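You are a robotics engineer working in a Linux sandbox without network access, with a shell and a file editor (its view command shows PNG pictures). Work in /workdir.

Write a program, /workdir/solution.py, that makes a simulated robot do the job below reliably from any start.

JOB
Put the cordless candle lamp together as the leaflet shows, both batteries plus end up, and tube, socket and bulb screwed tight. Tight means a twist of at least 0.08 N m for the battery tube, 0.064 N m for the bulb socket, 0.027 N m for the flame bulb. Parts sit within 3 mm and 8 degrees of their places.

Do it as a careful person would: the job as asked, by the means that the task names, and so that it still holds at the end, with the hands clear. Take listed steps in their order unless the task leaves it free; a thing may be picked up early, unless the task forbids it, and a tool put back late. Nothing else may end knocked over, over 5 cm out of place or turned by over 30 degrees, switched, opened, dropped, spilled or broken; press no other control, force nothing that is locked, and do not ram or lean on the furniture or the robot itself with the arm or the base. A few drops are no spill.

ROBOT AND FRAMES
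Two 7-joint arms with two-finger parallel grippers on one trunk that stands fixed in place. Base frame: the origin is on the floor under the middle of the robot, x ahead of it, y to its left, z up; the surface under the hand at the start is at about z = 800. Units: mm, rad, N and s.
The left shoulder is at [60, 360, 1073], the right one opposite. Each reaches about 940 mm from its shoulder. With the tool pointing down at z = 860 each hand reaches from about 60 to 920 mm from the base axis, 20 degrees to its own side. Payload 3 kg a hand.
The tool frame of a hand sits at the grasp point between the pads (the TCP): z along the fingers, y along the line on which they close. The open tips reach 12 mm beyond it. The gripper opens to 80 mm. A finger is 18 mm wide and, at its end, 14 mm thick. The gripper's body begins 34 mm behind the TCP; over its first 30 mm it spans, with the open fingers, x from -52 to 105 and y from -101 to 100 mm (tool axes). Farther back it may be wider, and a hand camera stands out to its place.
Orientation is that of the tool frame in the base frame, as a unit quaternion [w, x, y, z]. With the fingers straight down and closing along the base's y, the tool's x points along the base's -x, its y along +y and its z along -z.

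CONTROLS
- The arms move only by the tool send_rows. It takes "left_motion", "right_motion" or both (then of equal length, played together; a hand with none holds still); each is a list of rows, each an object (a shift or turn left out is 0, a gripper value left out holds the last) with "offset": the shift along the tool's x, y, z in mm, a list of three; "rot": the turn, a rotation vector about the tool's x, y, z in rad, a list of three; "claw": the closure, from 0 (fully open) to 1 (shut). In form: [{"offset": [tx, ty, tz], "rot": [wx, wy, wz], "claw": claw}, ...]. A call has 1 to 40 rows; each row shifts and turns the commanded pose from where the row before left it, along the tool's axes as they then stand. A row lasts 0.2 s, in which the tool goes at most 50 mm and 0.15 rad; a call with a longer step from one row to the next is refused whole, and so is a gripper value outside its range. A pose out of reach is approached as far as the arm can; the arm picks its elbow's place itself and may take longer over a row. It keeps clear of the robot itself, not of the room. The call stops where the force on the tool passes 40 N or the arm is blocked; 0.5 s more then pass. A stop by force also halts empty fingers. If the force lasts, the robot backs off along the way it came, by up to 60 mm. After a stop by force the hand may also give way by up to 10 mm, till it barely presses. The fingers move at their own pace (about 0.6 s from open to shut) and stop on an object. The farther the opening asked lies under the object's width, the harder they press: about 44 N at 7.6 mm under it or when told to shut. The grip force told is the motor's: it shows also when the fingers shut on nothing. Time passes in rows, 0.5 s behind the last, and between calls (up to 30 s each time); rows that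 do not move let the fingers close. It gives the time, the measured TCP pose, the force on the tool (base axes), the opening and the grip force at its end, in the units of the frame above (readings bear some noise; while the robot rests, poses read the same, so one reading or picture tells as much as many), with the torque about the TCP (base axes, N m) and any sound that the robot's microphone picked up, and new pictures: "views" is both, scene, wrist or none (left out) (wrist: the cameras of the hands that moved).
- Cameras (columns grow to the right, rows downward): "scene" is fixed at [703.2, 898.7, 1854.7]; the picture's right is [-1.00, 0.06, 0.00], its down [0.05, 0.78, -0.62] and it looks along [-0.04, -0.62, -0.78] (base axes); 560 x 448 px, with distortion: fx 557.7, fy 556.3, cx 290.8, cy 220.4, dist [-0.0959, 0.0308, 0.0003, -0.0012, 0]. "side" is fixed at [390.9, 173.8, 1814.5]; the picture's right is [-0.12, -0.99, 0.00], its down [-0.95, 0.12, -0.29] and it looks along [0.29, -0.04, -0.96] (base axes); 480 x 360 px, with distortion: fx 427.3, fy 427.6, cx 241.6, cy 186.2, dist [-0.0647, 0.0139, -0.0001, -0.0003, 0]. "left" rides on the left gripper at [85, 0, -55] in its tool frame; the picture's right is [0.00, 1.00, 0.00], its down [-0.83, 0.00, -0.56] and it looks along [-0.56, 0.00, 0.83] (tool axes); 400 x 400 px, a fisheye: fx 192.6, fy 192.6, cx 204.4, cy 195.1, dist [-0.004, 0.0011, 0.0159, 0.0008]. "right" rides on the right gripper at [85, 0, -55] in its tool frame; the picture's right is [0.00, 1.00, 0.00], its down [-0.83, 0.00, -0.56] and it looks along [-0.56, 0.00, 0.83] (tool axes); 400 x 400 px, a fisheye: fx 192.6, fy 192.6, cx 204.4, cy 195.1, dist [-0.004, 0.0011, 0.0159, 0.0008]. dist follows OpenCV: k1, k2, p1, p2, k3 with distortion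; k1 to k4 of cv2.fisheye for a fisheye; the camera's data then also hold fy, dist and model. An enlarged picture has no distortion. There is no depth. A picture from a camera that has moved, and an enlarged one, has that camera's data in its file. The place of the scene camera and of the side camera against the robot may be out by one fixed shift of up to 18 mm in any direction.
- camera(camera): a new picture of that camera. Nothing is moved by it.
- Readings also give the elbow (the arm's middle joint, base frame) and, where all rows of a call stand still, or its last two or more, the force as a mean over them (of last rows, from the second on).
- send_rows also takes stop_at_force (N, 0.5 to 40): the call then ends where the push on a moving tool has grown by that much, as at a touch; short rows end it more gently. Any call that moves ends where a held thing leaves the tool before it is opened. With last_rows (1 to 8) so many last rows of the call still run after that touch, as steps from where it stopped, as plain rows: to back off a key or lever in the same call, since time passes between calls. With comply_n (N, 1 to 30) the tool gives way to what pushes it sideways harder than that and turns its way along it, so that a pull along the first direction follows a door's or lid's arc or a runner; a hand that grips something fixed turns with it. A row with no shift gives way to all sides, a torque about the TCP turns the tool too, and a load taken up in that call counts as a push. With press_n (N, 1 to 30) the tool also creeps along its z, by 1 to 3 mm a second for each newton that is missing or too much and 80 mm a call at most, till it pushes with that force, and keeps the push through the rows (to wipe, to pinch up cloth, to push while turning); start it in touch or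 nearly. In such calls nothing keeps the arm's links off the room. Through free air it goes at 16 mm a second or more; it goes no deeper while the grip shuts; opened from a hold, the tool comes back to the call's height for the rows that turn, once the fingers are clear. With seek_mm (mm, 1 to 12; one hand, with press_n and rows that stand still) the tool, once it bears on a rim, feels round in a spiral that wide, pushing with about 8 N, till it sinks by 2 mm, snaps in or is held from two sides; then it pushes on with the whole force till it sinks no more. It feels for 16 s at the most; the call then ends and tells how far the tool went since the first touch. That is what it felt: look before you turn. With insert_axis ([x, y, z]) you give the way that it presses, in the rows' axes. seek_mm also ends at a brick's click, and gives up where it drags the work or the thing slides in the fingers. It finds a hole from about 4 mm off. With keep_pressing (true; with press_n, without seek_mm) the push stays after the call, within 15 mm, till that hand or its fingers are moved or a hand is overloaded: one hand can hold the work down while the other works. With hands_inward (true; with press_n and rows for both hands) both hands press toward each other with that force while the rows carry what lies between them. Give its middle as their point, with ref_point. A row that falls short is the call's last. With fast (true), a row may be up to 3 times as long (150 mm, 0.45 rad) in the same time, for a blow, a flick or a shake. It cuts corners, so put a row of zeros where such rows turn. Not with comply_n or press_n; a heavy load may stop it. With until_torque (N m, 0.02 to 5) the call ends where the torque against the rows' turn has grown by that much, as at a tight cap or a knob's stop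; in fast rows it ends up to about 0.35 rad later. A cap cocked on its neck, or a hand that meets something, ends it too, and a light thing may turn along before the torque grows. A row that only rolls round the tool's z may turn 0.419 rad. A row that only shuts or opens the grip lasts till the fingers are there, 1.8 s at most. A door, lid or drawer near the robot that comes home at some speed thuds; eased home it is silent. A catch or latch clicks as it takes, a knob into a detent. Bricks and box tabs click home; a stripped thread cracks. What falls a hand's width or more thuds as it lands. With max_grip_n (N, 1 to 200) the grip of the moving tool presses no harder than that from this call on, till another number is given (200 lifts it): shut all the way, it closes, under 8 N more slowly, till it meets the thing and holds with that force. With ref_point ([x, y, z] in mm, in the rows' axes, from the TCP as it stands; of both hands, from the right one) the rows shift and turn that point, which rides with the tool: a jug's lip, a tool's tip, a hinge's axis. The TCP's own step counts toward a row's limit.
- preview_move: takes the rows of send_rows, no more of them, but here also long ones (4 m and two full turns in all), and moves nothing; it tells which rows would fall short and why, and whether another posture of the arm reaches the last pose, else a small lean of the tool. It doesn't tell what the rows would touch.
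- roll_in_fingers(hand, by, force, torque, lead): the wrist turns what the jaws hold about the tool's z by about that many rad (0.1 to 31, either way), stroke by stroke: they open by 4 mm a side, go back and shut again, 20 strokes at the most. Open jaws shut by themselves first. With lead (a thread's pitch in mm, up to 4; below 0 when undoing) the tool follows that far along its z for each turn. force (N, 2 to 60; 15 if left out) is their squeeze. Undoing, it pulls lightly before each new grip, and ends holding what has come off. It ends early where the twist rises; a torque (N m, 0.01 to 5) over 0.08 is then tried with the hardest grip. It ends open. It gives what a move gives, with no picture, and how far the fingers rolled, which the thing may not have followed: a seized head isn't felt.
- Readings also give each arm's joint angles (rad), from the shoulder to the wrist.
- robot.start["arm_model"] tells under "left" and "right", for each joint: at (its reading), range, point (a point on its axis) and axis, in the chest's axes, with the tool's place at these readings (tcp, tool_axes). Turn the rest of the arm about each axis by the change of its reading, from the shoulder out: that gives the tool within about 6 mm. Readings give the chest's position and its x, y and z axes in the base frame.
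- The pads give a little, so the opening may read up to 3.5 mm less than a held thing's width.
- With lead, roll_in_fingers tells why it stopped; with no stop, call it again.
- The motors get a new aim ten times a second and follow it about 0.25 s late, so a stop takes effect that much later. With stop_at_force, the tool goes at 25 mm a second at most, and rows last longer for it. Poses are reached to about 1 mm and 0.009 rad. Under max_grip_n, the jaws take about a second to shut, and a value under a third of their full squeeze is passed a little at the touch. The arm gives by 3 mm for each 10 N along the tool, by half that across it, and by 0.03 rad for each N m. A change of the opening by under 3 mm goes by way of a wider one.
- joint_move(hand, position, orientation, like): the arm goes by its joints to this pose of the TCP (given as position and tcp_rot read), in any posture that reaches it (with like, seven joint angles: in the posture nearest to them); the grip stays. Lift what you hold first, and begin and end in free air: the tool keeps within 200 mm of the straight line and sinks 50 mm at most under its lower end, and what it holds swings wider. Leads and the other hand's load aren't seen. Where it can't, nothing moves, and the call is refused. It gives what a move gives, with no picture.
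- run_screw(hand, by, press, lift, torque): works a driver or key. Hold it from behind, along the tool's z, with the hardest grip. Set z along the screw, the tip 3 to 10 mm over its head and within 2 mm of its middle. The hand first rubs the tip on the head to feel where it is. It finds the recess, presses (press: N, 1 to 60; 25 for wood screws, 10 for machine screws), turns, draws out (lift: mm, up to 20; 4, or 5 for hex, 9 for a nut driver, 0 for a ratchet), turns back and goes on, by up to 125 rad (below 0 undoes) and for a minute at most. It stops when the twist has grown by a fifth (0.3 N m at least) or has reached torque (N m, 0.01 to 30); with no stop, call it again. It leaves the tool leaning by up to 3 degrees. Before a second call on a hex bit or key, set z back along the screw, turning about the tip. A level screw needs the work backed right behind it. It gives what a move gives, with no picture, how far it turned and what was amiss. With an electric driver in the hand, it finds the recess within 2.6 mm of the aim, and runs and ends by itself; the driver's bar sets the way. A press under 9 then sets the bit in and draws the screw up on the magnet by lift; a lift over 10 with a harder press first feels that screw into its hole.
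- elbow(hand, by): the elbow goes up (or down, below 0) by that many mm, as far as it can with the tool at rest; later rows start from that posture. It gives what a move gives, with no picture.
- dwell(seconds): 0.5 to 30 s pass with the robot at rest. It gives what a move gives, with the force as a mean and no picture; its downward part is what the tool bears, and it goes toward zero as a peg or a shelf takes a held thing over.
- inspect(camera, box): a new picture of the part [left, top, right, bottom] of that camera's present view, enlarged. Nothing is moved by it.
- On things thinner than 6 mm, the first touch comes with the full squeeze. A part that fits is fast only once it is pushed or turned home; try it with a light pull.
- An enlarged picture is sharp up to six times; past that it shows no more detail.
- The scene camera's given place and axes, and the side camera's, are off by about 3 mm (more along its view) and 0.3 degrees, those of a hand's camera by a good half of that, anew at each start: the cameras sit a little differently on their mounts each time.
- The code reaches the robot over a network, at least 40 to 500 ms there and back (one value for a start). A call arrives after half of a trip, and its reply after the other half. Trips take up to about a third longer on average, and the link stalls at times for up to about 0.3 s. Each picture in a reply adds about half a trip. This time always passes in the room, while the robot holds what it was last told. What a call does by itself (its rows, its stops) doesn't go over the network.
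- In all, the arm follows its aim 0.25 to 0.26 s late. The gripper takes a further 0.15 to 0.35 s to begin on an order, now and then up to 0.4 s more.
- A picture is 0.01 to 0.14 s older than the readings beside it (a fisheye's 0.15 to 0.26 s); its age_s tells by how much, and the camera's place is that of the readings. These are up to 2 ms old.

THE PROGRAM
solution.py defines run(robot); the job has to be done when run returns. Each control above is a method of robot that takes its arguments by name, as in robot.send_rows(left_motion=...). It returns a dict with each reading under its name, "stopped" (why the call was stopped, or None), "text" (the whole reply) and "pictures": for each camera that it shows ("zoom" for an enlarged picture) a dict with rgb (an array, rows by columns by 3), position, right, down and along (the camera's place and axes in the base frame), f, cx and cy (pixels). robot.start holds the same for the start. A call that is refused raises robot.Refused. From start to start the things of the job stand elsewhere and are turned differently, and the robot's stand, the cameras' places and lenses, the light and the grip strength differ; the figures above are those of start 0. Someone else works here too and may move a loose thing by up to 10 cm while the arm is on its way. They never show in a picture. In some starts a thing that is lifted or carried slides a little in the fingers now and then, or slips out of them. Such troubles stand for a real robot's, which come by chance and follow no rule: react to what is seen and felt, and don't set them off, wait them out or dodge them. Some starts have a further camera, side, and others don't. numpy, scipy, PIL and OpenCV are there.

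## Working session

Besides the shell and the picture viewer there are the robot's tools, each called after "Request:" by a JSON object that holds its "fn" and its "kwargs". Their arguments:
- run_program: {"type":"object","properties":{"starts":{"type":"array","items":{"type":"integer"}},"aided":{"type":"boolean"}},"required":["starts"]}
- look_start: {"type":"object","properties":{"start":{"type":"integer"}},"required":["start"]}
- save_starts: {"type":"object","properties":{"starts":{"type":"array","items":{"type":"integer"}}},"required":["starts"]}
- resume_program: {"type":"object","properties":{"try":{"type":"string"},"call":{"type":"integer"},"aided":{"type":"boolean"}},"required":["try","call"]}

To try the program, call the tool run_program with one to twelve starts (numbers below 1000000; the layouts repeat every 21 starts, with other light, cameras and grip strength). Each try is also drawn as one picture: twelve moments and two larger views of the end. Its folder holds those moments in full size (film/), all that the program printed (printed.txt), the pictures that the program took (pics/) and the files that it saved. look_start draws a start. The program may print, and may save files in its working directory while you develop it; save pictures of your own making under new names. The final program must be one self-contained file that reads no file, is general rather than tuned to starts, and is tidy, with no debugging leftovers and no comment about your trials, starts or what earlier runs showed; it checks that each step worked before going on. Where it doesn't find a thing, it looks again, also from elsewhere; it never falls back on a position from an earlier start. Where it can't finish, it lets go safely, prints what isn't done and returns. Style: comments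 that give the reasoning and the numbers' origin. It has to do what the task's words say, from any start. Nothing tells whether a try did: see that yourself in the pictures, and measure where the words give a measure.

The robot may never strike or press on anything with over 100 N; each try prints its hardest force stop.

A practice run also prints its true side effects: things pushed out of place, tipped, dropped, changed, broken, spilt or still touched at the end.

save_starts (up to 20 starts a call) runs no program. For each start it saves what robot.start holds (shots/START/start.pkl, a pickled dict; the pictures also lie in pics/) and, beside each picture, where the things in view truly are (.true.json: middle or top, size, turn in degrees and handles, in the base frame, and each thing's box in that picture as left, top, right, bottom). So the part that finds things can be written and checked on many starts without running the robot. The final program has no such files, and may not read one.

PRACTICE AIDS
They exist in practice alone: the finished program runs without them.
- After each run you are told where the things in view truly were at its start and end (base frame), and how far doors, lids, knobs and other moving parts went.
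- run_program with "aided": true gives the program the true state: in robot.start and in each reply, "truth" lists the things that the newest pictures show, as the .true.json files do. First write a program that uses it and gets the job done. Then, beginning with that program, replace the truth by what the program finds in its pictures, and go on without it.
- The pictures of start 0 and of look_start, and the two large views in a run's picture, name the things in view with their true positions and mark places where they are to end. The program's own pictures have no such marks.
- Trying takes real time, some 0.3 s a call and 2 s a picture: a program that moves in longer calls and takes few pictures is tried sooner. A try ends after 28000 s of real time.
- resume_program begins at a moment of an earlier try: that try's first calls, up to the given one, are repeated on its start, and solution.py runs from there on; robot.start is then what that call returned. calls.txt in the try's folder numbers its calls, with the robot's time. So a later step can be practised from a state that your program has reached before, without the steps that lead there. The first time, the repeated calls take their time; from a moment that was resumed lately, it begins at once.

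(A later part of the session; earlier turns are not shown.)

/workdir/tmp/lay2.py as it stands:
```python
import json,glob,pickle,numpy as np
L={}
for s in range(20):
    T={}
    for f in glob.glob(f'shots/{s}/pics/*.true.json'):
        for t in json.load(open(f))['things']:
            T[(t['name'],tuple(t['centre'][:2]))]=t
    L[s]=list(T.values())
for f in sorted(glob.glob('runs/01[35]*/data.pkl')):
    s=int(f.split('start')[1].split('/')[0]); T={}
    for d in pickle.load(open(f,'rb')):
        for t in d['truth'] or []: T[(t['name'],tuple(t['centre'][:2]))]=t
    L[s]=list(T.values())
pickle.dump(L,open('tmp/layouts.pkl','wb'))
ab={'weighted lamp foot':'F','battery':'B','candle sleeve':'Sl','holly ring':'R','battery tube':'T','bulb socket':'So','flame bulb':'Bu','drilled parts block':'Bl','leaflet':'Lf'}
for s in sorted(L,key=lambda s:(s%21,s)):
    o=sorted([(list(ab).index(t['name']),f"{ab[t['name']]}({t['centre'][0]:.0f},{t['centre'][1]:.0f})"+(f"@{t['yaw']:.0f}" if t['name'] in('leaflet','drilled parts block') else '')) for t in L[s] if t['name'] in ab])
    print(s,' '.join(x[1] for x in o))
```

```bash
cd /workdir; cat src/4_plan.py
```

```text
# ---------------------------------------------------------------------------------------------
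# Choosing grips and places
# ---------------------------------------------------------------------------------------------
# Costs are counted in degrees of the tool's lean. A part gripped from straight above lies in the
# pads' grooves, where its place is known best; a lean brings parts beyond that into reach.

TILTS = np.radians([0, -10, 10, -20, 20, -30, 30, -40, 40, -50, 50, -60])
PLAY = 20.0             # the fingers open this much wider than the part
GAP = 15.0              # kept over a part or the lamp while looking at it
SECOND_GRIP = 25.0      # cost of letting go of a part on the lamp and gripping it anew to screw it
DETOUR = 120.0          # cost of setting a part down elsewhere first
FOOT_MOVE = 30.0


@dataclass(frozen=True)
class Choice:
    cost: float = np.inf
    arm: Arm = None
    pose: np.ndarray = None

    def dearer(self, cost):
        return replace(self, cost=self.cost + cost)


def cheapest(choices):
    return min(choices, key=lambda choice: choice.cost, default=Choice())


def grip_poses(part, yaws, tilt):
    """The pads' middle goes to the part's grip height, or as near as the fingers' corners allow:
    they keep 1.5 mm over the table, or over the dome of the foot."""
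    poses = poses_for(part.at(part.kind.grip), PAD * UP, yaws, tilt)
    floor = TABLE + (17.5 if part.kind is FOOT else 0.0) + 1.5
    poses[..., 2] = np.maximum(poses[..., 2], floor + 12 * np.cos(tilt) + 10 * np.abs(np.sin(tilt)))
    return poses


def hover_over(part, poses):
    """The same poses with the finger tips a gap over the part's top."""
    return raised(poses, part.skin[:, 2].max() + GAP + 12 - poses[..., 2])


def mount_poses(lamp, held, height, yaws):
    return poses_for(lamp.at(height), held.base, yaws, tilt_of(held))


def lookout_poses(lamp, held, step, yaws):
    """Over the lamp but a little beyond it, so that the held part does not hide its top."""
    camera_side = np.sign(np.cross(held.axis, CAMERA_PLACE - held.base)[1])
    return shifted(mount_poses(lamp, held, step.meets + GAP, yaws), -camera_side * (held.kind.widest + 12) * heading(yaws))


def in_groove(held):
    return held.axis[2] < -0.9999


@dataclass
class Scene:
    """What is known to stand where, and what the arms can do about it."""
    arms: list
    room: Room
    lamp: Part
    loose: list

    @property
    def parts(self):
        return [self.lamp, *self.loose]

    def exchange(self, old, new):
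        """Note a part's new place; None takes it off the table."""
        if old is self.lamp:
            self.lamp = new
        self.loose = [new if part is old else part for part in self.loose if new or part is not old]

    def points(self, *but):
        return np.vstack([self.room.points, *(part.skin for part in self.parts if part not in but)])

    def passable(self, arm, poses):
        """Whether an arm can follow these poses, well clear of everything."""
        points = self.points(self.lamp if arm.held and arm.held.kind is FOOT else None)
        return (arm.reach.allows(poses, spare=0).all()
                and arm.reach.clearance(poses, FULL_OPEN, points, self.room, arm.held).min() > 8)

    def easiest(self, arm, poses, before, opening, but=None):
        """Of these poses, each to be reached from one before it, that with the most room."""
        usable = arm.reach.allows(poses) & arm.reach.allows(before)
        if not usable.any():
            return Choice()
        poses, before = poses[usable], before[usable]
        points = self.points(but)
        room = np.minimum(*(arm.reach.clearance(one, opening, points, self.room) for one in (poses, before)))
        spare = np.minimum(arm.reach.spare(poses), arm.reach.spare(before))
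        costs = (0.25 * np.maximum(20 - room, 0) ** 2 + np.maximum(20 - spare, 0)
                 + np.abs(arm.reach.wind(poses) - np.mean(WIND)) + np.where(room < 2, np.inf, 0))
        return Choice(costs.min(), arm, poses[costs.argmin()])

    def gripping(self, part, then):
        """The best grip on a part, counting then(arm, held), the choice that would follow it."""
        best = Choice()
        for tilt in TILTS:
            # With a positive tilt the camera is under the hand and sees the table too flatly.
            lean = np.degrees(abs(tilt)) * (1.5 if tilt > 0 else 1.0)
            for arm in self.arms if lean < best.cost else ():
                poses = grip_poses(part, arm.reach.yaws(part.base), tilt)
                grip = self.easiest(arm, poses, hover_over(part, poses), self.opening_for(part), part).dearer(lean)
                if grip.cost < best.cost:
                    held = part.seen_from(grip.pose[:3], rotation_of(grip.pose))
                    best = cheapest([best, grip.dearer(then(arm, held).cost)])
        return best

    @staticmethod
    def opening_for(part):
        return part.kind.width + PLAY

    def mounting(self, arm, held, step):
        """The pose with which a held part is let go of or screwed, lowest on the lamp."""
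        yaws = arm.reach.yaws(self.lamp.base)
        poses = mount_poses(self.lamp, held, self.lowest(arm, held, step), yaws)
        choice = self.easiest(arm, poses, lookout_poses(self.lamp, held, step, yaws), self.opening_for(held), self.lamp)
        return choice.dearer(SECOND_GRIP * (step.tight > 0 and not (in_groove(held) and self.serves(arm))))

    def lowest(self, arm, held, step):
        """How far down a part can be taken before the hand comes within 2 mm of the lamp."""
        heights = np.arange(step.meets, step.seat - 1, -1.0)
        poses = raised(mount_poses(self.lamp, held, 0.0, 0.0), heights)
        blocked = hand_gaps(poses, held.kind.width, self.lamp.skin) < 2
        return heights[max(blocked.argmax() - 1, 0)] if blocked.any() else step.seat

    def serves(self, arm):
        """Whether the hand can turn all the way round over the lamp, from the tube's grip up."""
        poses = poses_for(self.lamp.at(135.0), np.zeros(3), arm.reach.yaws(self.lamp.base, 0.4), 0.0)
        return (arm.reach.allows(raised(poses, 80.0), spare=8).all()
                and arm.reach.clearance(poses, 50, self.room.points, self.room).min() > 10)

    def setting_down(self, arm, held, place, but=None):
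        poses = poses_for(place, held.base, arm.reach.yaws(place), tilt_of(held))
        return self.easiest(arm, poses, hover_over(Part(held.kind, place, UP), poses), self.opening_for(held), but)

    def free_places(self, kind, near, but=None):
        """Places on the bare table for a part, the best first: up to 80 mm from the other parts
        and from the front edge counts, and so does being near a point."""
        room = self.room
        places = grid(np.arange(room.front, room.back, 15), np.arange(room.right, room.left, 15), [TABLE])
        places = places[room.holds(places, kind.widest + 12)]
        gaps = [np.linalg.norm((places[:, None] - part.skin)[..., :2], axis=-1).min(1)
                for part in self.parts if part is not but]
        gaps = np.min([*gaps, places[:, 0] - room.front], 0) - kind.widest
        order = np.argsort(np.linalg.norm(places - near, axis=1) / 8 - np.minimum(gaps, 80))
        return places[order][gaps[order] > 12]

    def aside(self, arm, held, but=None):
        """Where to stand a held part so that an arm that serves the lamp gets it from above."""
        places = self.free_places(held.kind, self.lamp.base, but)
        over = np.pad(places + 120 * UP, ((0, 0), (0, 3)))
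        handy = np.any([other.reach.spare(over) > 25 for other in self.arms if self.serves(other)], 0)
        near = arm.reach.spare(over) > 15 - WRIST_DROP * abs(np.sin(tilt_of(held)))
        return cheapest(self.setting_down(arm, held, place, but).dearer(rank)
                        for rank, place in enumerate(places[handy & near][:12]))

    def fetching(self, step):
        """The part for a step that is easiest to bring to the lamp, and the grip on it."""
        options = [(self.gripping(part, lambda arm, held: self.mounting(arm, held, step)), part)
                   for part in self.loose if part.kind is step.kind]
        return min(options, key=lambda option: option[0].cost, default=(Choice(), None))

    def cost_of_job(self, limit):
        """The cost of all steps with the foot where it is, counted only up to a limit."""
        scene, total = replace(self), max(self.room.front + 90 - self.lamp.base[0], 0) / 3
        for count, step in enumerate(STEPS[1:], 1):
            scene.lamp = replace(self.lamp, kind=built(count))
            grip, part = scene.fetching(step)
            if part is not None and grip.cost > DETOUR:
                grip = cheapest([grip, scene.gripping(part, lambda arm, held: Choice(DETOUR)), Choice(4 * DETOUR)])
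            total += grip.cost if part else 0.0
            scene.exchange(part, None)
            if total > limit:
                break
        return total

    def best_site(self):
        """A better place for the foot to be built on, or None if it may stay."""
        best = self.cost_of_job(np.inf) if any(self.serves(arm) for arm in self.arms) else np.inf
        site, tried = None, []
        for place in self.free_places(FOOT, np.mean([part.base for part in self.parts], 0), self.lamp):
            if best < FOOT_MOVE or len(tried) == 14:
                break
            scene = replace(self, lamp=Part(FOOT, place, UP))
            if all(np.linalg.norm(place - other) > 40 for other in tried) and any(map(scene.serves, self.arms)):
                tried.append(place)
                cost = self.moving_foot(place).cost + FOOT_MOVE
                cost += scene.cost_of_job(best - cost) if cost < best else 0.0
                if cost < best:
                    best, site = cost, place
        return site

    def moving_foot(self, place):
        return self.gripping(self.lamp, lambda arm, held: self.setting_down(arm, held, place, self.lamp))
```

```bash
cd /workdir; cat src/5_job.py; cat dev/debug.py dev/show.py
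```

```text
# ---------------------------------------------------------------------------------------------
# The job
# ---------------------------------------------------------------------------------------------

# From these places, 60 mm over the leaflet's top edge, the hand cameras see all that the arms
# reach; the two boxes are the halves of the wide picture that look past the fingers.
LOOKOUTS = {"right": ((730, -330), (710, -90)), "left": ((710, 110), (700, 350))}
LOOKOUT_HEIGHT = 1130.0
LOOKOUT_BOXES = ([55, 45, 235, 225], [175, 45, 355, 225])
SPOTTED = 0.35          # least likeness of a part that counts as seen; other things stay under 0.2
GRIP = 30.0
TOUCH = 4.0             # eight times the noise of the force readings
ATTEMPTS = 7


class Job:
    def __init__(self, robot):
        self.robot = robot
        self.arms = [Arm(robot, side) for side in LOOKOUTS]
        self.scene = None
        self.done = 1           # steps of the leaflet; the first is the foot itself

    # Getting about

    def above(self, arm, pose, extra=0.0):
        """The pose raised till the hand is 20 mm over the tallest part, wherever that may stand."""
        tallest = max(kind.height for kind in (built(self.done), *(step.kind for step in STEPS[self.done:])))
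        return raised(pose, max(TABLE + tallest + 20 + extra + lowest_point(pose, arm.held) - pose[2], 0))

    def park(self, arm):
        """Out of the other arm's way and short of the sideboard."""
        goal = np.array([450, -480 * arm.reach.sign, LOOKOUT_HEIGHT, 0, 0, 0])
        if np.linalg.norm((arm.pose - goal)[:3]) > 10:
            self.cross(arm, goal)

    def travel(self, arm, goal, **options):
        for other in self.arms:
            if other is not arm:
                self.park(other)
        return self.cross(arm, goal, **options)

    def cross(self, arm, goal, **options):
        """Up, across and down. Where the straight way across is barred, try it higher, and by way
        of an upright hand nearer the robot."""
        for extra, inward in itertools.product((0, 50, 100, 170), (None, 0, 120)):
            corners = [self.above(arm, pose, extra) for pose in (arm.aim, goal)]
            if inward is not None:
                corners.insert(1, shifted(np.mean(corners, 0) * (1, 1, 1, 0, 0, 1), -inward * heading(0.0)))
            legs = [arm.reach.pulled_in(line(*ends)) for ends in itertools.pairwise([arm.aim, *corners, goal])]
            across = np.vstack(legs[1:-1])
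            if self.scene is None or self.scene.passable(arm, across):
                poses = np.vstack(legs)
                if arm.can_follow(poses):
                    return arm.go(poses, **options)
        raise Trouble(f"the {arm.side} arm has no free way to {goal[:3].round()}")

    # Looking

    def survey(self, attempt=0):
        """Find the furniture and all parts that are still to be used. Later attempts look from
        other places."""
        views = []
        shift = 50 * heading(2.4 * attempt) * (attempt > 0) - 30 * heading(0.0) * (attempt > 0)
        for arm in self.arms:
            for x, y in LOOKOUTS[arm.side]:
                goal = shifted(np.array([x, y, LOOKOUT_HEIGHT, 0, -0.06, 0]), shift)
                reply = self.travel(arm, arm.reach.pulled_in(goal, 10), opening=FULL_OPEN, views="wrist")
                if arm.balance is None:
                    arm.calibrate(reply["pictures"][arm.side])
                views += [arm.zoom(box) for box in LOOKOUT_BOXES]
        room = Room(views) if self.scene is None else self.scene.room
        for view in views:
            room.hide_leaflet(view)
        found = []
        # Large parts first: their brass and grey would otherwise pass for small ones.
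        kinds = sorted((step.kind for step in STEPS[self.done:]), key=lambda kind: -kind.height * kind.widest)
        for kind in (built(self.done), *kinds):
            score, part = spot(kind, views, room, found)
            if score > SPOTTED:
                found.append(part)
            elif not found:
                raise Trouble("the foot is not to be seen")
        self.scene = Scene(self.arms, room, found[0], found[1:])

    def refresh(self, arm, view):
        """Check the parts near the hand, and look for any that someone has moved."""
        scene, gone = self.scene, []
        scene.room.hide_leaflet(view)
        view.hide([arm.holding()] if arm.held else [])
        for part in sorted(scene.parts, key=lambda part: np.linalg.norm(part.base - view.eye)):
            score, shown = likeness(part, view)
            if shown > 0.5 and score < SPOTTED and np.linalg.norm((part.base - arm.pose[:3])[:2]) < 200:
                gone.append(part)
            else:
                view.hide([part])
        for part in gone:
            score, found = spot(part.kind, [view], scene.room, [other for other in scene.parts if other not in gone])
            if score > SPOTTED:
                scene.exchange(part, found)

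    def pinpoint(self, arm, part, view=None, above=0.0, others=()):
        """A standing part's exact place, from an enlarged picture."""
        view = view or arm.look_at(part.skin)
        others = [*others, *(other for other in self.scene.parts if apart(other, part))]
        found, strength = fit_place(view, part, 8, others, above)
        if strength < 0.3 or likeness(found, view)[0] < 0.2:
            raise Trouble(f"the {part.kind.name} is not where it was")
        return found

    def measure_held(self, arm, view):
        """See how the part lies in the fingers now. It may have slid along itself or turned into
        the grooves; that it has swung some other way has to show clearly to be believed."""
        tool = view.tool_position, view.tool_rotation
        held = arm.held
        height = (PAD * UP - held.base) @ held.axis
        guesses = [held]
        if not in_groove(held) and abs(tilt_of(held)) < 0.4:
            guesses.append(Part(held.kind, (PAD + height) * UP, -UP))
        fits = [fit_slide(view, guess.carried(*tool), 8) for guess in guesses]
        swung, strength = fit_swing(view, held.carried(*tool), height, tool[1][:, 1], 8, 0.25)
        part, strength = max([*fits, (swung, strength - 0.05)], key=lambda fit: fit[1])
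        if strength < 0.22:
            raise Trouble(f"the {held.kind.name} is not to be made out in the fingers")
        arm.held = part.seen_from(*tool)

    # Handling

    def grip(self, arm, part, pose):
        """Grip a part whose place is roughly known, from over it."""
        arm.move(hover_over(part, pose), opening=Scene.opening_for(part))
        found = self.pinpoint(arm, part)
        pose = shifted(pose, found.base - part.base)
        ready = raised(hover_over(found, pose), 4 - GAP)
        arm.move(ready)
        if arm.feel(pose, 5, TOUCH) and arm.pose[2] > pose[2] + 2:
            arm.move(ready)
            raise Trouble(f"the fingers met something on the way down to the {part.kind.name}")
        self.close_on(arm, found)

    def close_on(self, arm, part):
        arm.shut(GRIP)
        if not -4 < arm.opening - part.kind.width < 2:
            opening = arm.opening
            arm.open(Scene.opening_for(part))
            raise Trouble(f"the fingers shut to {opening:.0f} mm on the {part.kind.name}")
        held = part.seen_from(arm.pose[:3], rotation_of(arm.pose))
        # The fingers bring it to their middle plane, and a slim part into the groove next to it.
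        arm.held = Part(part.kind, held.base * (1, 0, 1), unit(held.axis * (1, 0, 1)))
        if abs(tilt_of(held)) < 0.03:
            arm.held = Part(part.kind, held.base * (part.kind.width > 30, 0, 1), -UP)

    def pick_up(self, plan):
        """Pick up the part that plan() chooses, as it chooses. What is seen from over the part may
        change the plan."""
        for _ in range(4):
            choice, part = plan()
            if choice.cost == np.inf:
                raise Trouble("there is no way to grip the part")
            arm = choice.arm
            goal = arm.reach.pulled_in(self.above(arm, hover_over(part, choice.pose)))
            reply = self.travel(arm, goal, opening=Scene.opening_for(part), views="wrist")
            before = self.scene.parts
            self.refresh(arm, arm.view(reply["pictures"][arm.side]))
            if self.scene.parts == before:
                self.grip(arm, part, choice.pose)
                if part is not self.scene.lamp:
                    self.scene.exchange(part, None)
                return arm
        raise Trouble(f"the {part.kind.name} does not keep its place")

    def set_down(self, arm, choice):
        """Stand the held part on the table, as the choice has it. Returns it as it then stands."""
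        if choice.cost == np.inf:
            raise Trouble(f"there is no place to set the {arm.held.kind.name} down")
        place = arm.holding(choice.pose).base
        self.travel(arm, raised(choice.pose, 30.0))
        self.measure_held(arm, arm.look_at(arm.holding().skin))
        pose = poses_for(place, arm.held.base, choice.pose[5], tilt_of(arm.held))
        arm.move(raised(pose, 5.0))
        if not arm.feel(raised(pose, -4.0), 1.0, TOUCH):
            raise Trouble(f"the {arm.held.kind.name} did not meet the table")
        part = standing(arm.held.kind, *arm.holding().base[:2])
        arm.open(Scene.opening_for(part))
        arm.move(hover_over(part, arm.aim))
        return self.pinpoint(arm, part)

    def place_foot(self):
        """Move the foot, if that lets the arms get at the lamp and the parts better."""
        site = self.scene.best_site()
        if site is not None:
            arm = self.pick_up(lambda: (self.scene.moving_foot(site), self.scene.lamp))
            self.scene.lamp = self.set_down(arm, self.scene.setting_down(arm, arm.held, site, self.scene.lamp))

    def fetch(self, step):
        """Pick up the step's part in a way in which it can go onto the lamp."""
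        for _ in range(3):
            scene = self.scene
            direct, part = scene.fetching(step)
            if part is None:
                raise Trouble(f"no {step.kind.name} is to be seen")
            detour = scene.gripping(part, lambda arm, held: scene.aside(arm, held, part)) if direct.cost > DETOUR else Choice()
            if direct.cost <= detour.cost + DETOUR:
                return self.pick_up(lambda: scene.fetching(step))
            arm = self.pick_up(lambda: (detour, part))
            scene.loose.append(self.set_down(arm, scene.aside(arm, arm.held)))
        raise Trouble(f"the {step.kind.name} cannot be brought to the lamp")

    def aim_at_lamp(self, arm, step):
        """Bring the held part over the lamp and see both in one picture. Returns the hand's yaw."""
        scene = self.scene
        for _ in range(4):
            choice = scene.mounting(arm, arm.held, step)
            if choice.cost == np.inf:
                raise Trouble(f"the {step.kind.name} cannot be set on the lamp as it is held")
            lamp, tilt, yaw = scene.lamp, tilt_of(arm.held), choice.pose[5]
            self.travel(arm, lookout_poses(lamp, arm.held, step, yaw))
            top = lamp.kind.height - 45
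            view = arm.look_at(np.vstack([arm.holding().skin, lamp.skin[lamp.skin[:, 2] > TABLE + top]]))
            self.measure_held(arm, view)
            if abs(tilt_of(arm.held) - tilt) < 0.07:
                view.hide([arm.holding()])
                scene.lamp = self.pinpoint(arm, lamp, view, top)
                return yaw
        raise Trouble(f"the {step.kind.name} keeps moving in the fingers")

    def insert(self, arm, step):
        """Lower the held part onto the lamp till it bears, or as far as the hand can go."""
        yaw = self.aim_at_lamp(arm, step)
        lamp, held = self.scene.lamp, arm.held

        def at(height):
            return mount_poses(lamp, held, height, yaw)

        def height():
            return arm.holding().base[2] - TABLE

        arm.move(at(step.meets + 8))
        arm.move(at(step.meets + 3))
        lowest = self.scene.lowest(arm, held, step)
        if arm.feel(at(step.enters - 2), 1.5, TOUCH) and height() > step.enters:
            arm.send([{}] * 2, press_n=6, seek_mm=3, insert_axis=(-held.axis).tolist())
            arm.aim = arm.pose
            if height() > step.enters:
                arm.move(raised(arm.pose, GAP))
                raise Trouble(f"the {step.kind.name} does not go on")
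        elif not step.tight or height() < step.enters - 1.5:
            arm.feel(raised(arm.aim, lowest - (lowest == step.seat) * 3 - height()), 4, TOUCH)
        self.scene.lamp = standing(lamp.kind, *arm.holding().base[:2])

    def screw(self, arm, step):
        """Screw the part that stands on the lamp tight, stroke by stroke."""
        scene, kind = self.scene, step.kind
        if not (in_groove(arm.held) and scene.serves(arm)):
            part = standing(kind, *scene.lamp.base[:2], arm.holding().base[2] - TABLE)
            arm.open(Scene.opening_for(part))
            arm.move(hover_over(part, arm.aim))
            arm = next(other for other in (arm, *self.arms) if scene.serves(other))
            pose = grip_poses(part, arm.reach.yaws(part.base).max(), 0.0)
            self.travel(arm, hover_over(part, pose), opening=Scene.opening_for(part))
            self.grip(arm, part, pose)
        yaws = arm.reach.yaws(scene.lamp.base)
        # The press holds the foot on the table against the twist: 0.02 N m for each N.
        press, twist = 120 * step.tight + 3, step.tight + 0.07
        for _ in range(9):
            # A quick stroke also feels the foot's inertia, so a slow one has the last word.
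            tight = (arm.roll(yaws.min(), press=press, torque=twist)
                     and arm.roll(max(arm.aim[5] - 0.8, yaws.min() - 0.2), 0.08, press, twist))
            if np.linalg.norm((arm.pose[:3] - scene.lamp.base)[:2]) > 2:
                scene.lamp = standing(scene.lamp.kind, *arm.pose[:2])
            part = standing(kind, *scene.lamp.base[:2], max(arm.holding().base[2] - TABLE, step.seat))
            arm.open(Scene.opening_for(part))
            if tight:
                return arm
            arm.roll(yaws.max())
            arm.move(grip_poses(part, yaws.max(), 0.0))
            self.close_on(arm, part)
        arm.open(Scene.opening_for(part))
        raise Trouble(f"the {kind.name} does not get tight")

    def confirm(self, arm, step):
        """See from over the lamp that the step's part sits at its height."""
        scene = self.scene
        lamp = replace(scene.lamp, kind=built(self.done + 1))
        arm.move(arm.reach.pulled_in(hover_over(lamp, arm.aim)))
        view = arm.look_at(lamp.skin)
        lamp = self.pinpoint(arm, lamp, view)
        part = standing(step.kind, *lamp.base[:2], step.seat)
        seen, strength = fit_slide(view, part, 10, [replace(lamp, kind=built(self.done))])
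        scene.lamp = lamp

    def add(self, step):
        arm = next((arm for arm in self.arms if arm.held), None) or self.fetch(step)
        self.insert(arm, step)
        if step.tight:
            arm = self.screw(arm, step)
        else:
            arm.open(Scene.opening_for(arm.held))
        self.confirm(arm, step)
        self.done += 1

    def work(self):
        self.survey()
        self.place_foot()
        for step in STEPS[1:]:
            for attempt in range(ATTEMPTS):
                try:
                    self.add(step)
                    break
                except Trouble as trouble:
                    print(f"{step.kind.name}: {trouble}")
                    if attempt == 2:
                        raise
                    if not any(arm.held for arm in self.arms):
                        self.survey(attempt)


def run(robot):
    job = Job(robot)
    try:
        job.work()
        print("The lamp is together.")
    except Trouble as trouble:
        print(f"Not done: {trouble}")
    for arm in job.arms:
        job.park(arm)

# ---- development only ----
import pickle, time, traceback, os
np.set_printoptions(precision=1, suppress=True, linewidth=220)
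LOG = open('log.txt', 'w'); S = dict(calls=0, clock=0, truth=None, n=0, views=0)
def log(*a): print(f"{S['calls']:3d} {S['clock']:5.0f}", *a, file=LOG, flush=True)
TRUE_NAME = {'foot': 'weighted lamp foot', 'lamp': 'weighted lamp foot'}
class Spy:
    def __init__(s, robot): s.r = robot; s.start = robot.start; s.Refused = robot.Refused
    def __getattr__(s, name):
        def call(**kw):
            S['calls'] += 1
            try: r = getattr(s.r, name)(**kw)
            except s.r.Refused as e: log('REFUSED', name, e); raise
            S['clock'] = r.get('clock', S['clock'])
            if r.get('truth'): S['truth'] = r['truth']
            if name == 'send_rows':
                k = 'left' if 'left_motion' in kw else 'right'
                extra = [l[:170] for l in r['text'].split('\n') if not l.startswith(('left_', 'right_', 'chest', 'clock', 'truth')) and 'joints allow' not in l and 'stops so far' not in l and l.strip()]
                log(f"  . {k[0]} n={len(kw[k+'_motion'])}", {a: b for a, b in kw.items() if 'motion' not in a and a != 'insert_axis'} or '', np.array(r[k+'_position']), 'F', np.array(r[k+'_force']), f"Tz {r[k+'_ft_torque'][2]:.2f} w {r[k+'_grip_width']} j7 {r[k+'_joint angles'][6]:.2f}", extra or '')
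            elif name == 'preview_move' and 'every row is' not in r['text']: log('  . preview', r['text'][:200])
            return r
        return call
def error(part):
    T = [t for t in S['truth'] or [] if t['name'] == TRUE_NAME.get(part.kind.name, part.kind.name)]
    if not T: return ''
    mid = part.at(20.0) if part.kind.name == 'lamp' else part.middle
    t = min(T, key=lambda t: np.linalg.norm(mid - t['centre']))
    return f"err {mid - t['centre']} tilt {np.degrees(np.arccos(min(part.axis[2], 1))):.0f}/{t['tilt']}"
def keep(view):
    if not hasattr(view, 'id'):
        S['views'] += 1; view.id = S['views']
        state = {k: v for k, v in view.__dict__.items() if k not in ('rgb', 'slopes', 'colours')}
        pickle.dump(dict(view=state, truth=S['truth'], balance=S.get('balance', {}).get(id(view))), open(f'v{view.id:03d}.pkl', 'wb'))
    return view.id
_view = Arm.view
def view(self, picture):
    v = _view(self, picture); v.balance = self.balance; keep(v); return v
Arm.view = view
def spy_fit(f):
    def g(view, part, *a, **k):
        found, strength = f(view, part, *a, **k); S['n'] += 1
        local = found.seen_from(view.tool_position, view.tool_rotation)
        like = likeness(found, view)
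        log(f"#{S['n']} v{keep(view)} {f.__name__} {part.kind.name} moved {found.base - part.base} s={strength:.2f} like={like[0]:.2f}/{like[1]:.2f}", error(found), f"local {local.base} {np.degrees(tilt_of(local)):.1f}")
        cv2.imwrite(f"f{S['n']:03d}.jpg", overlay(view, [found], 1, f"{S['n']} {f.__name__} {strength:.2f}"), [1, 93])
        pickle.dump(dict(f=f.__name__, view=view.id, open=np.packbits(view.open), part=flat(part), found=flat(found), args=[[flat(p) for p in x] if isinstance(x, list) else x for x in a]), open(f"f{S['n']:03d}.pkl", 'wb'))
        return found, strength
    return g
def flat(p): return (p.kind.name if p.kind.name != 'lamp' else [built(n) is p.kind for n in range(1, 9)].index(True) + 1, p.base, p.axis) if p else None
def unflat(t): return t and Part(built(t[0]) if isinstance(t[0], int) else {s.kind.name: s.kind for s in STEPS}[t[0]], t[1], t[2])
fit_place, fit_slide, fit_swing = spy_fit(fit_place), spy_fit(fit_slide), spy_fit(fit_swing)
_spot = spot
def spot(kind, views, *a, **k):
    score, part = _spot(kind, views, *a, **k)
    log(f'spot {kind.name} in v{views[0].id}+{len(views)-1} {score:.2f}', *((part.base, part.axis, error(part)) if part else ())); return score, part
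def trace(name):
    f = getattr(Job, name)
    def g(self, *a, **k):
        log('>', name, *[x.side if isinstance(x, Arm) else x.kind.name if isinstance(x, (Step, Part)) else np.round(x, 2).tolist() if isinstance(x, np.ndarray) else '' for x in a])
        if name == 'add':
            sc = self.scene
            pickle.dump(dict(done=self.done, room=sc.room.__dict__, lamp=flat(sc.lamp), loose=[flat(p) for p in sc.loose], arms=[{k: flat(v) if k == 'held' else v for k, v in x.__dict__.items() if k not in ('robot', 'reach')} | dict(shoulder=x.reach.shoulder) for x in self.arms]), open(f"state_{S['calls']}.pkl", 'wb'))
        try: return f(self, *a, **k)
        except Trouble as e: log('! trouble in', name, e); raise
    setattr(Job, name, g)
for name in ('survey', 'grip', 'set_down', 'place_foot', 'fetch', 'insert', 'screw', 'confirm', 'add'): trace(name)
_run = run
def run(robot):
    t0 = time.time()
    try: _run(Spy(robot))
    except Exception: log(traceback.format_exc()); print('CRASH', traceback.format_exc().splitlines()[-1])
    log('END'); print(f"robot time {S['clock']:.0f} s, calls {S['calls']}, real {time.time() - t0:.0f} s")

PAL={0:(0,0,0),BLUE:(110,60,30),CYAN:(255,220,0),GREY:(190,190,190),BRASS:(0,200,220),WOOD:(90,110,170),AMBER:(0,120,255),GREEN:(0,190,0),RED:(0,0,255)}
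def class_image(v):
    lut=np.zeros((256,3),np.uint8)
    for k,c in PAL.items(): lut[k]=c
    im=lut[v.colours]; im[v.open==0]//=3; return im
def overlay(v,parts=(),scale=1,text=''):
    im=v.picture['rgb'][:,:,::-1].copy(); im[v.open==0]=im[v.open==0]*0.75
    if scale!=1: im=cv2.resize(im,None,fx=scale,fy=scale,interpolation=cv2.INTER_CUBIC)
    for k,part in enumerate(parts):
        if part is None: continue
        pts,_=edges_of(part,v)
        for u in (v.project(pts)+.5)*scale-.5:
            cv2.circle(im,tuple(np.round(np.clip(u,-999,2999)*16).astype(int).tolist()),10,[(0,255,0),(255,0,255),(0,255,255)][k%3],-1,cv2.LINE_AA,4)
    cv2.putText(im,text,(3,14),0,0.45,(255,255,255),1,cv2.LINE_AA)
    return im
```

```bash
cd /workdir; cat tmp/sum.py; python tmp/sum.py '020*' | cut -c1-260 | head -120
```

```text
import sys,glob,re
for d in sorted(glob.glob('/workdir/runs/'+sys.argv[1])):
    L=open(d+'/log.txt').read().splitlines(); out=[]
    for i,l in enumerate(L):
        if 'trouble in' in l and (i+1==len(L) or 'trouble in' not in L[i+1]): out.append(l[:3].strip()+':'+l.split('trouble in ')[1][:70])
        if 'seek_mm' in l: out.append(l[:3].strip()+':seek'+(re.findall(r'touch: (\[.*?\])',l) or [''])[0])
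        if 'left the tool' in l: out.append(l[:3].strip()+':SLIP'+re.findall(r'(\[.*?\]) F',l)[0]+re.findall(r'row \d+',l)[0]+'/'+re.findall(r'n=(\d+)',l)[0])
        if 'heard' in l: out.append(l[:3].strip()+':'+re.findall(r'heard[^\'"]*',l)[0][:30])
        if 'preview' in l or 'REFUSED' in l: out.append(l[:3].strip()+':'+l[12:130])
        m=re.search(r'fit_slide (.*?) moved \[(.*?)\]',l)
        if m and abs(float(m[2].split()[2]))>2.5 and 'fit_place lamp' not in L[i-1] and 'fit_slide' not in L[i-1]: out.append(l[:3].strip()+f':slid {m[1]} {m[2].split()[2]}')
        if re.search(r' spot .*\+0 ',l): out.append(l[:3].strip()+':'+l[10:70])
    print(d.split('/')[-1],L[-1][:9],' | '.join(out)[:int(sys.argv[2]) if len(sys.argv)>2 else 700])
020_start63 217   465 
020_start64 236   501 
020_start66 134   245 93:add the right arm has no free way to [ 954. -197.  985.] | 113:add the right arm has no free way to [ 953. -196.  985.] | 134:add the right arm has no free way to [ 954. -197.  985.]
020_start67 271   510 31:SLIP[ 850.1 -251.6 1047. ]row 8/29 | 31:add the battery tube left the fingers | 133:SLIP[ 646.2 -127.1 1054.6]row 9/20 | 133:add the candle sleeve left the fingers
020_start69 230   516 75:seek[0.1, 1.2, -1.1] | 77:add the battery does not go on | 87:seek[0.9, 0.6, -31.4] | 121:seek[1.6, 0.4, -79.8] | 150:SLIP[598.9 271.9 813.6]row 1/1 | 157:seek[-0.8, -0.2, -4.8]
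020_start71 266   505 103:slid battery -7.1 | 107:seek[0.5, -1.9, 0.5] | 197:add the fingers met something on the way down to the flame bulb | 224:add the right arm was stopped: stopped in row 3 (right hand): the arm  | 252:. preview right hand would fall shor
020_start74 263   529 31:SLIP[ 867.5  -44.4 1039.6]row 8/29 | 31:add the battery tube left the fingers | 51:add the right arm has no free way to [869. -43. 994.] | 128:seek[-1.7, 0.2, 0.4]
020_start75 255   524 118:SLIP[ 658.6 -172.8 1047.2]row 8/23 | 118:add the candle sleeve left the fingers
020_start76 239   537 
020_start77 229   487 157:slid bulb socket -3.5 | 161:seek[1.0, 0.4, -0.3]
020_start80 232   484 164:seek[-2.5, -0.8, -4.1]
020_start81 147   283 70:SLIP[ 574.3 -310.  1014.4]row 9/22 | 70:add the battery left the fingers | 107:add no battery is to be seen | 125:add no battery is to be seen | 145:add no battery is to be seen
```

```bash
cd /workdir; cat tmp/lib.py tmp/s1.py tmp/t_plan.py tmp/fake.py; python tmp/lay2.py | head -60
```

```text
import glob,pickle,time,sys,os
exec(''.join(open(f).read() for f in sorted(glob.glob('/workdir/src/[0-9]*.py'))+['/workdir/dev/show.py']))
np.set_printoptions(precision=1,suppress=True,linewidth=200)
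sys.path.insert(0,'/workdir/tmp'); from tile import tile
def rundir(p): return sorted(glob.glob('/workdir/runs/'+p))[-1]
def unflat(t): return t and Part(built(t[0]) if isinstance(t[0], int) else {s.kind.name: s.kind for s in STEPS}[t[0]], t[1], t[2])
def load_view(d,n):
    D=pickle.load(open(f'{d}/v{n:03d}.pkl','rb')); v=View.__new__(View); v.__dict__.update(D['view'])
    v.rgb=v.picture['rgb'].astype(np.float32); v.slopes={}; v.colours=v.classify(v.balance); v.truth=D['truth']; return v
def load_fit(d,n):
    F=pickle.load(open(f'{d}/f{n:03d}.pkl','rb')); v=load_view(d,F['view'])
    v.open=np.unpackbits(F['open']).reshape(v.open.shape)
    return v,unflat(F['part']),unflat(F['found']),[[unflat(p) for p in x] if isinstance(x,list) else x for x in F['args']]
TRUE_NAME = {'foot': 'weighted lamp foot', 'lamp': 'weighted lamp foot'}
def true_of(v,part):
    T=[t for t in v.truth or [] if t['name']==TRUE_NAME.get(part.kind.name,part.kind.name)]
    mid=part.at(20.0) if part.kind.name=='lamp' else part.middle
    return min(T,key=lambda t:np.linalg.norm(mid-t['centre']),default=None),mid
def crop(v,im,pts,scale,size=400,margin=8):
    u=(v.project(pts)+.5)*scale; c=(u.min(0)+u.max(0))/2; h=np.ptp(u,axis=0).max()/2+margin*scale
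    M=np.array([[size/2/h,0,-(c[0]-h)*size/2/h],[0,size/2/h,-(c[1]-h)*size/2/h]])
    return cv2.warpAffine(im,M,(size,size),flags=cv2.INTER_CUBIC)
exec(open('/workdir/tmp/lib.py').read())
d=rundir(sys.argv[1]); ims=[]
for n in sys.argv[3:]:
    v,p,f,a=load_fit(d,abs(int(n)))
    im=overlay(v,[f] if int(n)>0 else [],3); im=np.clip(255*(im/255.)**0.7,0,255).astype(np.uint8)
    ims.append(crop(v,im,f.skin,3))
tile(ims,'/workdir/tmp/a.png',int(sys.argv[2]))
exec(open('/workdir/tmp/fake.py').read())
for s in (map(int,sys.argv[1:]) if len(sys.argv)>1 else range(21,41)):
    sc=fake_scene(s); t0=time.time(); site=sc.best_site(); out=f'{s%21} foot {sc.lamp.base[:2]} '
    if site is not None:
        out+=f"-> {site[:2]} {tell(sc.moving_foot(site))}"; sc.lamp=Part(FOOT,site,UP)
    out+=f' {time.time()-t0:.0f}s serves {[int(sc.serves(a)) for a in sc.arms]} |'
    for n,st in enumerate(STEPS[1:],1):
        sc.lamp=replace(sc.lamp,kind=built(n)); g,p=sc.fetching(st); out+=f' {st.kind.name.split()[-1][:4]} {tell(g,sc,p)}'
        if g.cost>DETOUR: out+='/'+tell(sc.gripping(p,lambda a,h: sc.aside(a,h,p)))
        sc.exchange(p,None)
    print(out,flush=True)
import glob,pickle,time,sys
exec(''.join(open(f).read() for f in sorted(glob.glob('/workdir/src/[0-4]*.py'))))
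np.set_printoptions(precision=1,suppress=True,linewidth=200)
L=pickle.load(open('/workdir/tmp/layouts.pkl','rb'))
KINDS={'weighted lamp foot':FOOT,**{k.name:k for k in (TUBE,BATTERY,SLEEVE,RING,SOCKET,BULB)}}
class FR: start=pickle.load(open('/workdir/shots/3/start.pkl','rb'))
def fake_scene(s):
    T=L[s]; room=Room.__new__(Room)
    bl=[t for t in T if 'block' in t['name']][0]; lf=[t for t in T if t['name']=='leaflet'][0]
    room.front=bl['centre'][0]-148; room.back=room.front+415; room.right=bl['centre'][1]-148; room.left=880
    away=heading(np.radians(lf['yaw']+90)); room.leaflet=(np.array([*lf['centre'][:2],TABLE])-96.5*away,away)
    room.points=room.leaflet_points(); room.boxes=[]
    room.add_box((bl['centre'][:2],(200,60),bl['yaw']),20)
    parts=[]
    for t in T:
        if t['name'] in KINDS and all(np.linalg.norm(p.base[:2]-t['centre'][:2])>5 for p in parts): parts.append(standing(KINDS[t['name']],*t['centre'][:2]))
    return Scene([Arm(FR,'right'),Arm(FR,'left')],room,[p for p in parts if p.kind is FOOT][0],[p for p in parts if p.kind is not FOOT])
def tell(c,sc=None,p=None):
    if c.arm is None: return 'NONE'
    R=rotation_of(c.pose); t=-np.degrees(np.arcsin(R[2,0]))
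    x=''
    if sc is not None and c.cost>20: x=f"(c{c.arm.reach.clearance(c.pose,p.kind.width+PLAY,sc.points(p),sc.room)[0]:.0f},s{c.arm.reach.spare(c.pose):.0f},w{c.arm.reach.wind(c.pose):.1f})"
    return f"{c.arm.side[0]}{t:.0f}:{c.cost:.0f}"+x
0 F(712,7) B(627,112) B(801,-183) Sl(652,-123) R(731,353) T(871,-24) So(633,164) Bu(844,-326) Bl(730,-250)@-90 Lf(889,270)@-90
21 F(712,8) B(627,112) B(801,-183) Sl(652,-123) R(730,353) T(871,-23) So(633,164) Bu(844,-326) Bl(730,-250)@-90 Lf(889,270)@-90
1 F(852,-233) B(687,152) B(735,-36) Sl(911,-36) R(662,295) T(820,-112) So(656,21) Bu(775,-20) Bl(680,-250)@-90 Lf(839,270)@-90
22 F(852,-233) B(687,151) B(735,-37) Sl(911,-36) R(662,295) T(820,-112) So(656,21) Bu(774,-20) Bl(680,-250)@-90 Lf(839,270)@-90
43 F(852,-233) B(687,151) B(735,-37) Sl(911,-36) R(662,295) T(820,-112) So(656,21) Bu(774,-20) Bl(680,-250)@-90 Lf(839,270)@-90
2 F(726,51) B(662,-234) B(820,-227) Sl(767,-52) R(723,359) T(636,73) So(647,175) Bu(684,-64) Bl(730,-200)@-90
23 F(726,51) B(662,-234) B(820,-227) Sl(767,-52) R(723,359) T(636,73) So(647,175) Bu(684,-64) Bl(730,-200)@-90 Lf(889,320)@-90
3 F(860,-318) B(655,25) B(956,-198) Sl(765,-112) R(668,-128) T(804,-187) So(657,170) Bu(680,-35) Bl(730,-300)@-90 Lf(837,186)@-83
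24 F(861,-317) B(655,26) B(956,-198) Sl(766,-112) R(668,-128) T(804,-187) So(657,171) Bu(680,-34) Bl(730,-300)@-90 Lf(837,186)@-83
45 F(861,-317) B(655,26) B(956,-198) Sl(766,-112) R(668,-128) T(804,-187) So(657,171) Bu(680,-34) Bl(730,-300)@-90 Lf(837,186)@-83
4 F(607,-9) B(568,-209) B(693,-164) Sl(645,-126) R(725,-43) T(851,-251) So(644,299) Bu(838,-164) Bl(680,-300)@-90 Lf(811,246)@-90
25 F(607,-9) B(568,-209) B(693,-164) Sl(645,-126) R(725,-42) T(851,-250) So(644,299) Bu(838,-164) Bl(680,-300)@-90 Lf(811,247)@-90
5 F(694,-80) B(606,-380) B(757,-235) Sl(598,-8) R(582,-133) T(578,98) So(641,187) Bu(596,-207) Bl(680,-300)@-90 Lf(787,229)@-88
26 F(694,-80) B(606,-380) B(757,-235) Sl(598,-8) R(582,-133) T(578,98) So(641,187) Bu(596,-207) Bl(680,-300)@-90 Lf(787,229)@-88
6 F(735,-35) B(589,-131) B(704,-122) Sl(898,-271) R(614,38) T(772,-159) So(598,272) Bu(619,-319) Bl(680,-250)@-90 Lf(823,269)@-93
27 F(735,-35) B(589,-131) B(704,-122) Sl(898,-271) R(614,38) T(772,-159) So(597,273) Bu(620,-319) Bl(680,-250)@-90 Lf(823,269)@-93
7 F(810,-84) B(667,-31) B(709,-246) Sl(907,-116) R(707,43) T(869,-213) So(755,113) Bu(680,-285) Bl(780,-300)@-90
28 F(810,-84) B(667,-31) B(709,-246) Sl(907,-116) R(707,43) T(869,-213) So(755,113) Bu(680,-285) Bl(780,-300)@-90 Lf(920,234)@-90
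8 F(666,190) B(640,-273) B(832,-403) Sl(735,-130) R(633,2) T(801,-154) So(731,-58) Bu(896,-165) Bl(730,-350)@-90 Lf(889,170)@-90
29 F(666,190) B(640,-273) B(832,-403) Sl(735,-130) R(633,2) T(801,-154) So(731,-58) Bu(896,-165) Bl(730,-350)@-90 Lf(889,170)@-90
9 F(833,-352) B(562,-230) B(568,-157) Sl(585,-352) R(677,-27) T(745,-129) So(575,118) Bu(830,-233) Bl(680,-350)@-90 Lf(829,170)@-91
30 F(833,-352) B(562,-230) B(568,-157) Sl(585,-352) R(677,-27) T(745,-129) So(575,118) Bu(830,-233) Bl(680,-350)@-90 Lf(829,170)@-91
10 F(713,31) B(631,101) B(857,-289) Sl(767,-93) R(650,294) T(611,-65) So(601,211) Bu(758,-199) Bl(680,-200)@-90 Lf(830,329)@-92
31 F(713,31) B(631,101) B(857,-289) Sl(767,-93) R(650,294) T(611,-65) So(601,211) Bu(758,-199) Bl(680,-200)@-90 Lf(830,329)@-92
11 F(696,-88) B(583,-304) B(824,-157) Sl(775,-271) R(599,59) T(867,-41) So(566,-17) Bu(583,-384) Bl(680,-300)@-90 Lf(833,229)@-91
32 F(696,-88) B(583,-305) B(824,-157) Sl(775,-271) R(599,59) T(867,-41) So(566,-17) Bu(583,-385) Bl(680,-300)@-90 Lf(833,229)@-91
12 F(835,-158) B(668,-87) B(871,-306) Sl(659,-173) R(624,235) T(791,-319) So(625,-80) Bu(828,-386) Bl(680,-350)@-90 Lf(827,142)@-90
33 F(835,-158) B(668,-87) B(871,-306) Sl(659,-173) R(624,235) T(791,-319) So(625,-80) Bu(828,-386) Bl(680,-350)@-90 Lf(827,142)@-90
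13 F(645,251) B(584,-101) B(611,-183) Sl(828,-231) R(596,-12) T(847,-111) So(726,55) Bu(765,2) Bl(680,-200)@-90 Lf(821,299)@-90
34 F(645,251) B(584,-101) B(611,-183) Sl(828,-231) R(596,-12) T(847,-111) So(726,55) Bu(765,2) Bl(680,-200)@-90 Lf(821,299)@-90
14 F(632,-51) B(564,-234) B(728,-1) Sl(862,-144) R(610,115) T(593,-293) So(643,277) Bu(735,-115) Bl(680,-300)@-90 Lf(784,237)@-91
35 F(632,-51) B(564,-234) B(728,-1) Sl(862,-144) R(610,115) T(593,-293) So(643,277) Bu(735,-115) Bl(680,-300)@-90 Lf(784,237)@-91
15 F(625,-90) B(716,-61) B(801,-314) Sl(752,-337) R(594,164) T(743,-198) So(668,27) Bu(816,-457) Bl(680,-350)@-90 Lf(829,180)@-90
36 F(625,-90) B(716,-61) B(801,-314) Sl(752,-337) R(594,164) T(743,-198) So(668,27) Bu(816,-457) Bl(680,-350)@-90 Lf(829,180)@-90
16 F(608,233) B(632,-37) B(830,-215) Sl(809,-154) R(614,374) T(602,-186) So(625,28) Bu(567,-98) Bl(680,-200)@-90 Lf(785,258)@-91
37 F(608,233) B(632,-37) B(830,-215) Sl(809,-154) R(614,374) T(602,-186) So(625,28) Bu(567,-98) Bl(680,-200)@-90 Lf(785,257)@-91
17 F(747,-35) B(777,-218) B(895,-56) Sl(590,-208) R(621,-69) T(609,105) So(686,236) Bu(795,-258) Bl(680,-250)@-90 Lf(834,265)@-90
38 F(747,-35) B(777,-218) B(895,-56) Sl(590,-208) R(621,-69) T(609,105) So(686,236) Bu(795,-258) Bl(680,-250)@-90 Lf(834,265)@-90
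18 F(617,-104) B(575,-310) B(809,-402) Sl(675,4) R(869,-97) T(773,-94) So(668,75) Bu(739,-40) Bl(680,-300)@-90 Lf(831,215)@-92
39 F(617,-105) B(575,-310) B(809,-402) Sl(675,4) R(869,-97) T(773,-95) So(668,75) Bu(739,-41) Bl(680,-300)@-90 Lf(831,215)@-92
19 F(835,-227) B(777,-9) B(794,-75) Sl(789,-131) R(708,-19) T(616,-171) So(606,91) Bu(829,-346) Bl(680,-250)@-90 Lf(774,249)@-93
40 F(835,-227) B(777,-9) B(794,-75) Sl(789,-131) R(708,-19) T(616,-171) So(606,91) Bu(829,-345) Bl(680,-250)@-90 Lf(774,249)@-93
```

```bash
cd /workdir; sed -n '/^ *6[0-9] .*> add/,/^ *9[5] /p' runs/020_start66/log.txt | cut -c1-230 | head -60; echo ......; grep -n "" runs/020_start74/log.txt | sed -n '28,70p' | cut -c1-230
```

```text
......
28: 31    74   . r n=29  [ 867.5  -44.4 1039.6] F [ 0.4 -0.8 -0.3] Tz -0.02 w 0.0 j7 -1.14 ['stopped in row 8 (right hand): the held thing left the tool; the commanded pose is now the measured one']
29: 31    74 ! trouble in insert the battery tube left the fingers
30: 31    74 ! trouble in add the battery tube left the fingers
31: 31    74 > survey 
32: 33    79   . r n=19 {'views': 'wrist'} [ 730.2 -330.5 1129.7] F [-1.4 -0.5 -0.9] Tz 0.00 w 80.0 j7 -0.03 
33: 37    83   . r n=13 {'views': 'wrist'} [ 712.1  -89.9 1129.5] F [-0.4 -0.3 -0.1] Tz -0.01 w 80.0 j7 0.34 
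34: 41    88   . r n=18  [ 449.1 -478.8 1130.8] F [ 0.3 -0.4 -0.2] Tz 0.00 w 80.0 j7 -0.04 
35: 43    92   . l n=18 {'views': 'wrist'} [ 711.3  110.1 1130.4] F [ 0.1  0.1 -0.6] Tz 0.00 w 79.8 j7 0.40 
36: 47    96   . l n=13 {'views': 'wrist'} [ 699.6  349.4 1130.6] F [ 0.4 -0.4  0.2] Tz -0.03 w 79.8 j7 0.02 
37: 49    96 spot foot in v11+7 0.88 [697.4 -87.8 800. ] [0. 0. 1.] err [1.4 0.2 0. ] tilt 0/0
38: 49    96 spot battery tube in v11+7 0.90 [870.1 -41.1 800. ] [0. 0. 1.] err [3.1 0.9 0. ] tilt 0/0
39: 49    96 spot candle sleeve in v11+7 0.83 [ 776.1 -270.4  800. ] [0. 0. 1.] err [1.1 0.6 0. ] tilt 0/0
40: 49    96 spot flame bulb in v11+7 0.78 [ 584.7 -386.1  800. ] [0. 0. 1.] err [ 1.7 -1.1  0.5] tilt 0/0
41: 49    96 spot holly ring in v11+7 0.68 [599.9  58.2 800. ] [0. 0. 1.] err [ 0.9 -0.8 -0.7] tilt 0/0
42: 49    96 spot battery in v11+7 0.88 [ 825.1 -156.4  800. ] [0. 0. 1.] err [1.1 0.6 0. ] tilt 0/0
43: 49    96 spot battery in v11+7 0.87 [ 583.9 -304.4  800. ] [0. 0. 1.] err [0.9 0.6 0. ] tilt 0/0
44: 49    96 spot bulb socket in v11+7 0.88 [565.8 -17.4 800. ] [0. 0. 1.] err [-0.2 -0.4  0. ] tilt 0/0
45: 49    96 > add battery tube
46: 49    96 > fetch battery tube
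47: 51   107   . l n=14  [ 448.7  480.7 1129.6] F [ 0.6 -0.2  0.5] Tz -0.01 w 79.8 j7 -0.24 
48: 51   107 ! trouble in fetch the right arm has no free way to [869. -43. 994.]
49: 51   107 ! trouble in add the right arm has no free way to [869. -43. 994.]
50: 51   107 > survey 
51: 53   111   . r n=14 {'views': 'wrist'} [ 663.3 -297.4 1131. ] F [ 0.3 -0.1 -1.1] Tz -0.03 w 80.0 j7 0.07 
52: 57   115   . r n=13 {'views': 'wrist'} [ 644.   -56.7 1129. ] F [-0.3  0.2  0. ] Tz -0.01 w 80.0 j7 0.44 
53: 61   120   . r n=18  [ 448.9 -478.6 1131.6] F [-0.7  0.3 -0.8] Tz 0.01 w 80.0 j7 -0.00 
54: 63   124   . l n=16 {'views': 'wrist'} [ 642.9  143.2 1128. ] F [1.3 0.6 0.3] Tz 0.01 w 79.8 j7 0.40 
55: 67   128   . l n=13 {'views': 'wrist'} [ 634.4  381.9 1130.1] F [ 0.3 -0.7  0.2] Tz 0.00 w 79.8 j7 -0.04 
56: 69   128 spot foot in v19+7 0.89 [697.7 -88.1 800. ] [0. 0. 1.] err [ 1.7 -0.1  0. ] tilt 0/0
57: 69   128 spot battery tube in v19+7 0.90 [869.2 -40.9 800. ] [0. 0. 1.] err [2.2 1.1 0. ] tilt 0/0
58: 69   128 spot candle sleeve in v19+7 0.84 [ 775.9 -270.3  800. ] [0. 0. 1.] err [0.9 0.7 0. ] tilt 0/0
59: 69   128 spot flame bulb in v19+7 0.77 [ 584.9 -385.5  800. ] [0. 0. 1.] err [ 1.9 -0.5  0.5] tilt 0/0
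60: 69   128 spot holly ring in v19+7 0.75 [600.5  58.4 800. ] [0. 0. 1.] err [ 1.5 -0.6 -0.7] tilt 0/0
61: 69   128 spot battery in v19+7 0.90 [ 824.9 -156.   800. ] [0. 0. 1.] err [0.9 1.  0. ] tilt 0/0
62: 69   128 spot battery in v19+7 0.78 [ 581.9 -302.7  800. ] [0. 0. 1.] err [-1.1  2.3  0. ] tilt 0/0
63: 69   128 spot bulb socket in v19+7 0.88 [567.  -17.9 800. ] [0. 0. 1.] err [ 1.  -0.9  0. ] tilt 0/0
64: 69   128 > add battery tube
65: 69   128 > fetch battery tube
66: 71   139   . l n=12  [ 451.3  481.6 1130.1] F [-0.3  0.4  0.2] Tz 0.01 w 79.8 j7 -0.26 
67: 73   144   . r n=22 {'views': 'wrist'} [867.1 -42.7 993.2] F [0.2 0.3 0.7] Tz -0.02 w 38.7 j7 -1.36 
68: 73   144 > grip right battery tube [867.7, -42.67, 908.93, 0.68, -0.55, 0.89]
69: 74   146   . r n=6  [867.2 -43.3 947. ] F [0.  0.6 0.4] Tz -0.05 w 38.7 j7 -1.44 
70: 75   146 #2 v28 fit_place battery tube moved [-2.1 -1.5  0. ] s=0.46 like=0.92/1.00 err [ 0.  -0.4  0. ] tilt 0/0 local [112.1   0.1  94.9] 50.0
```

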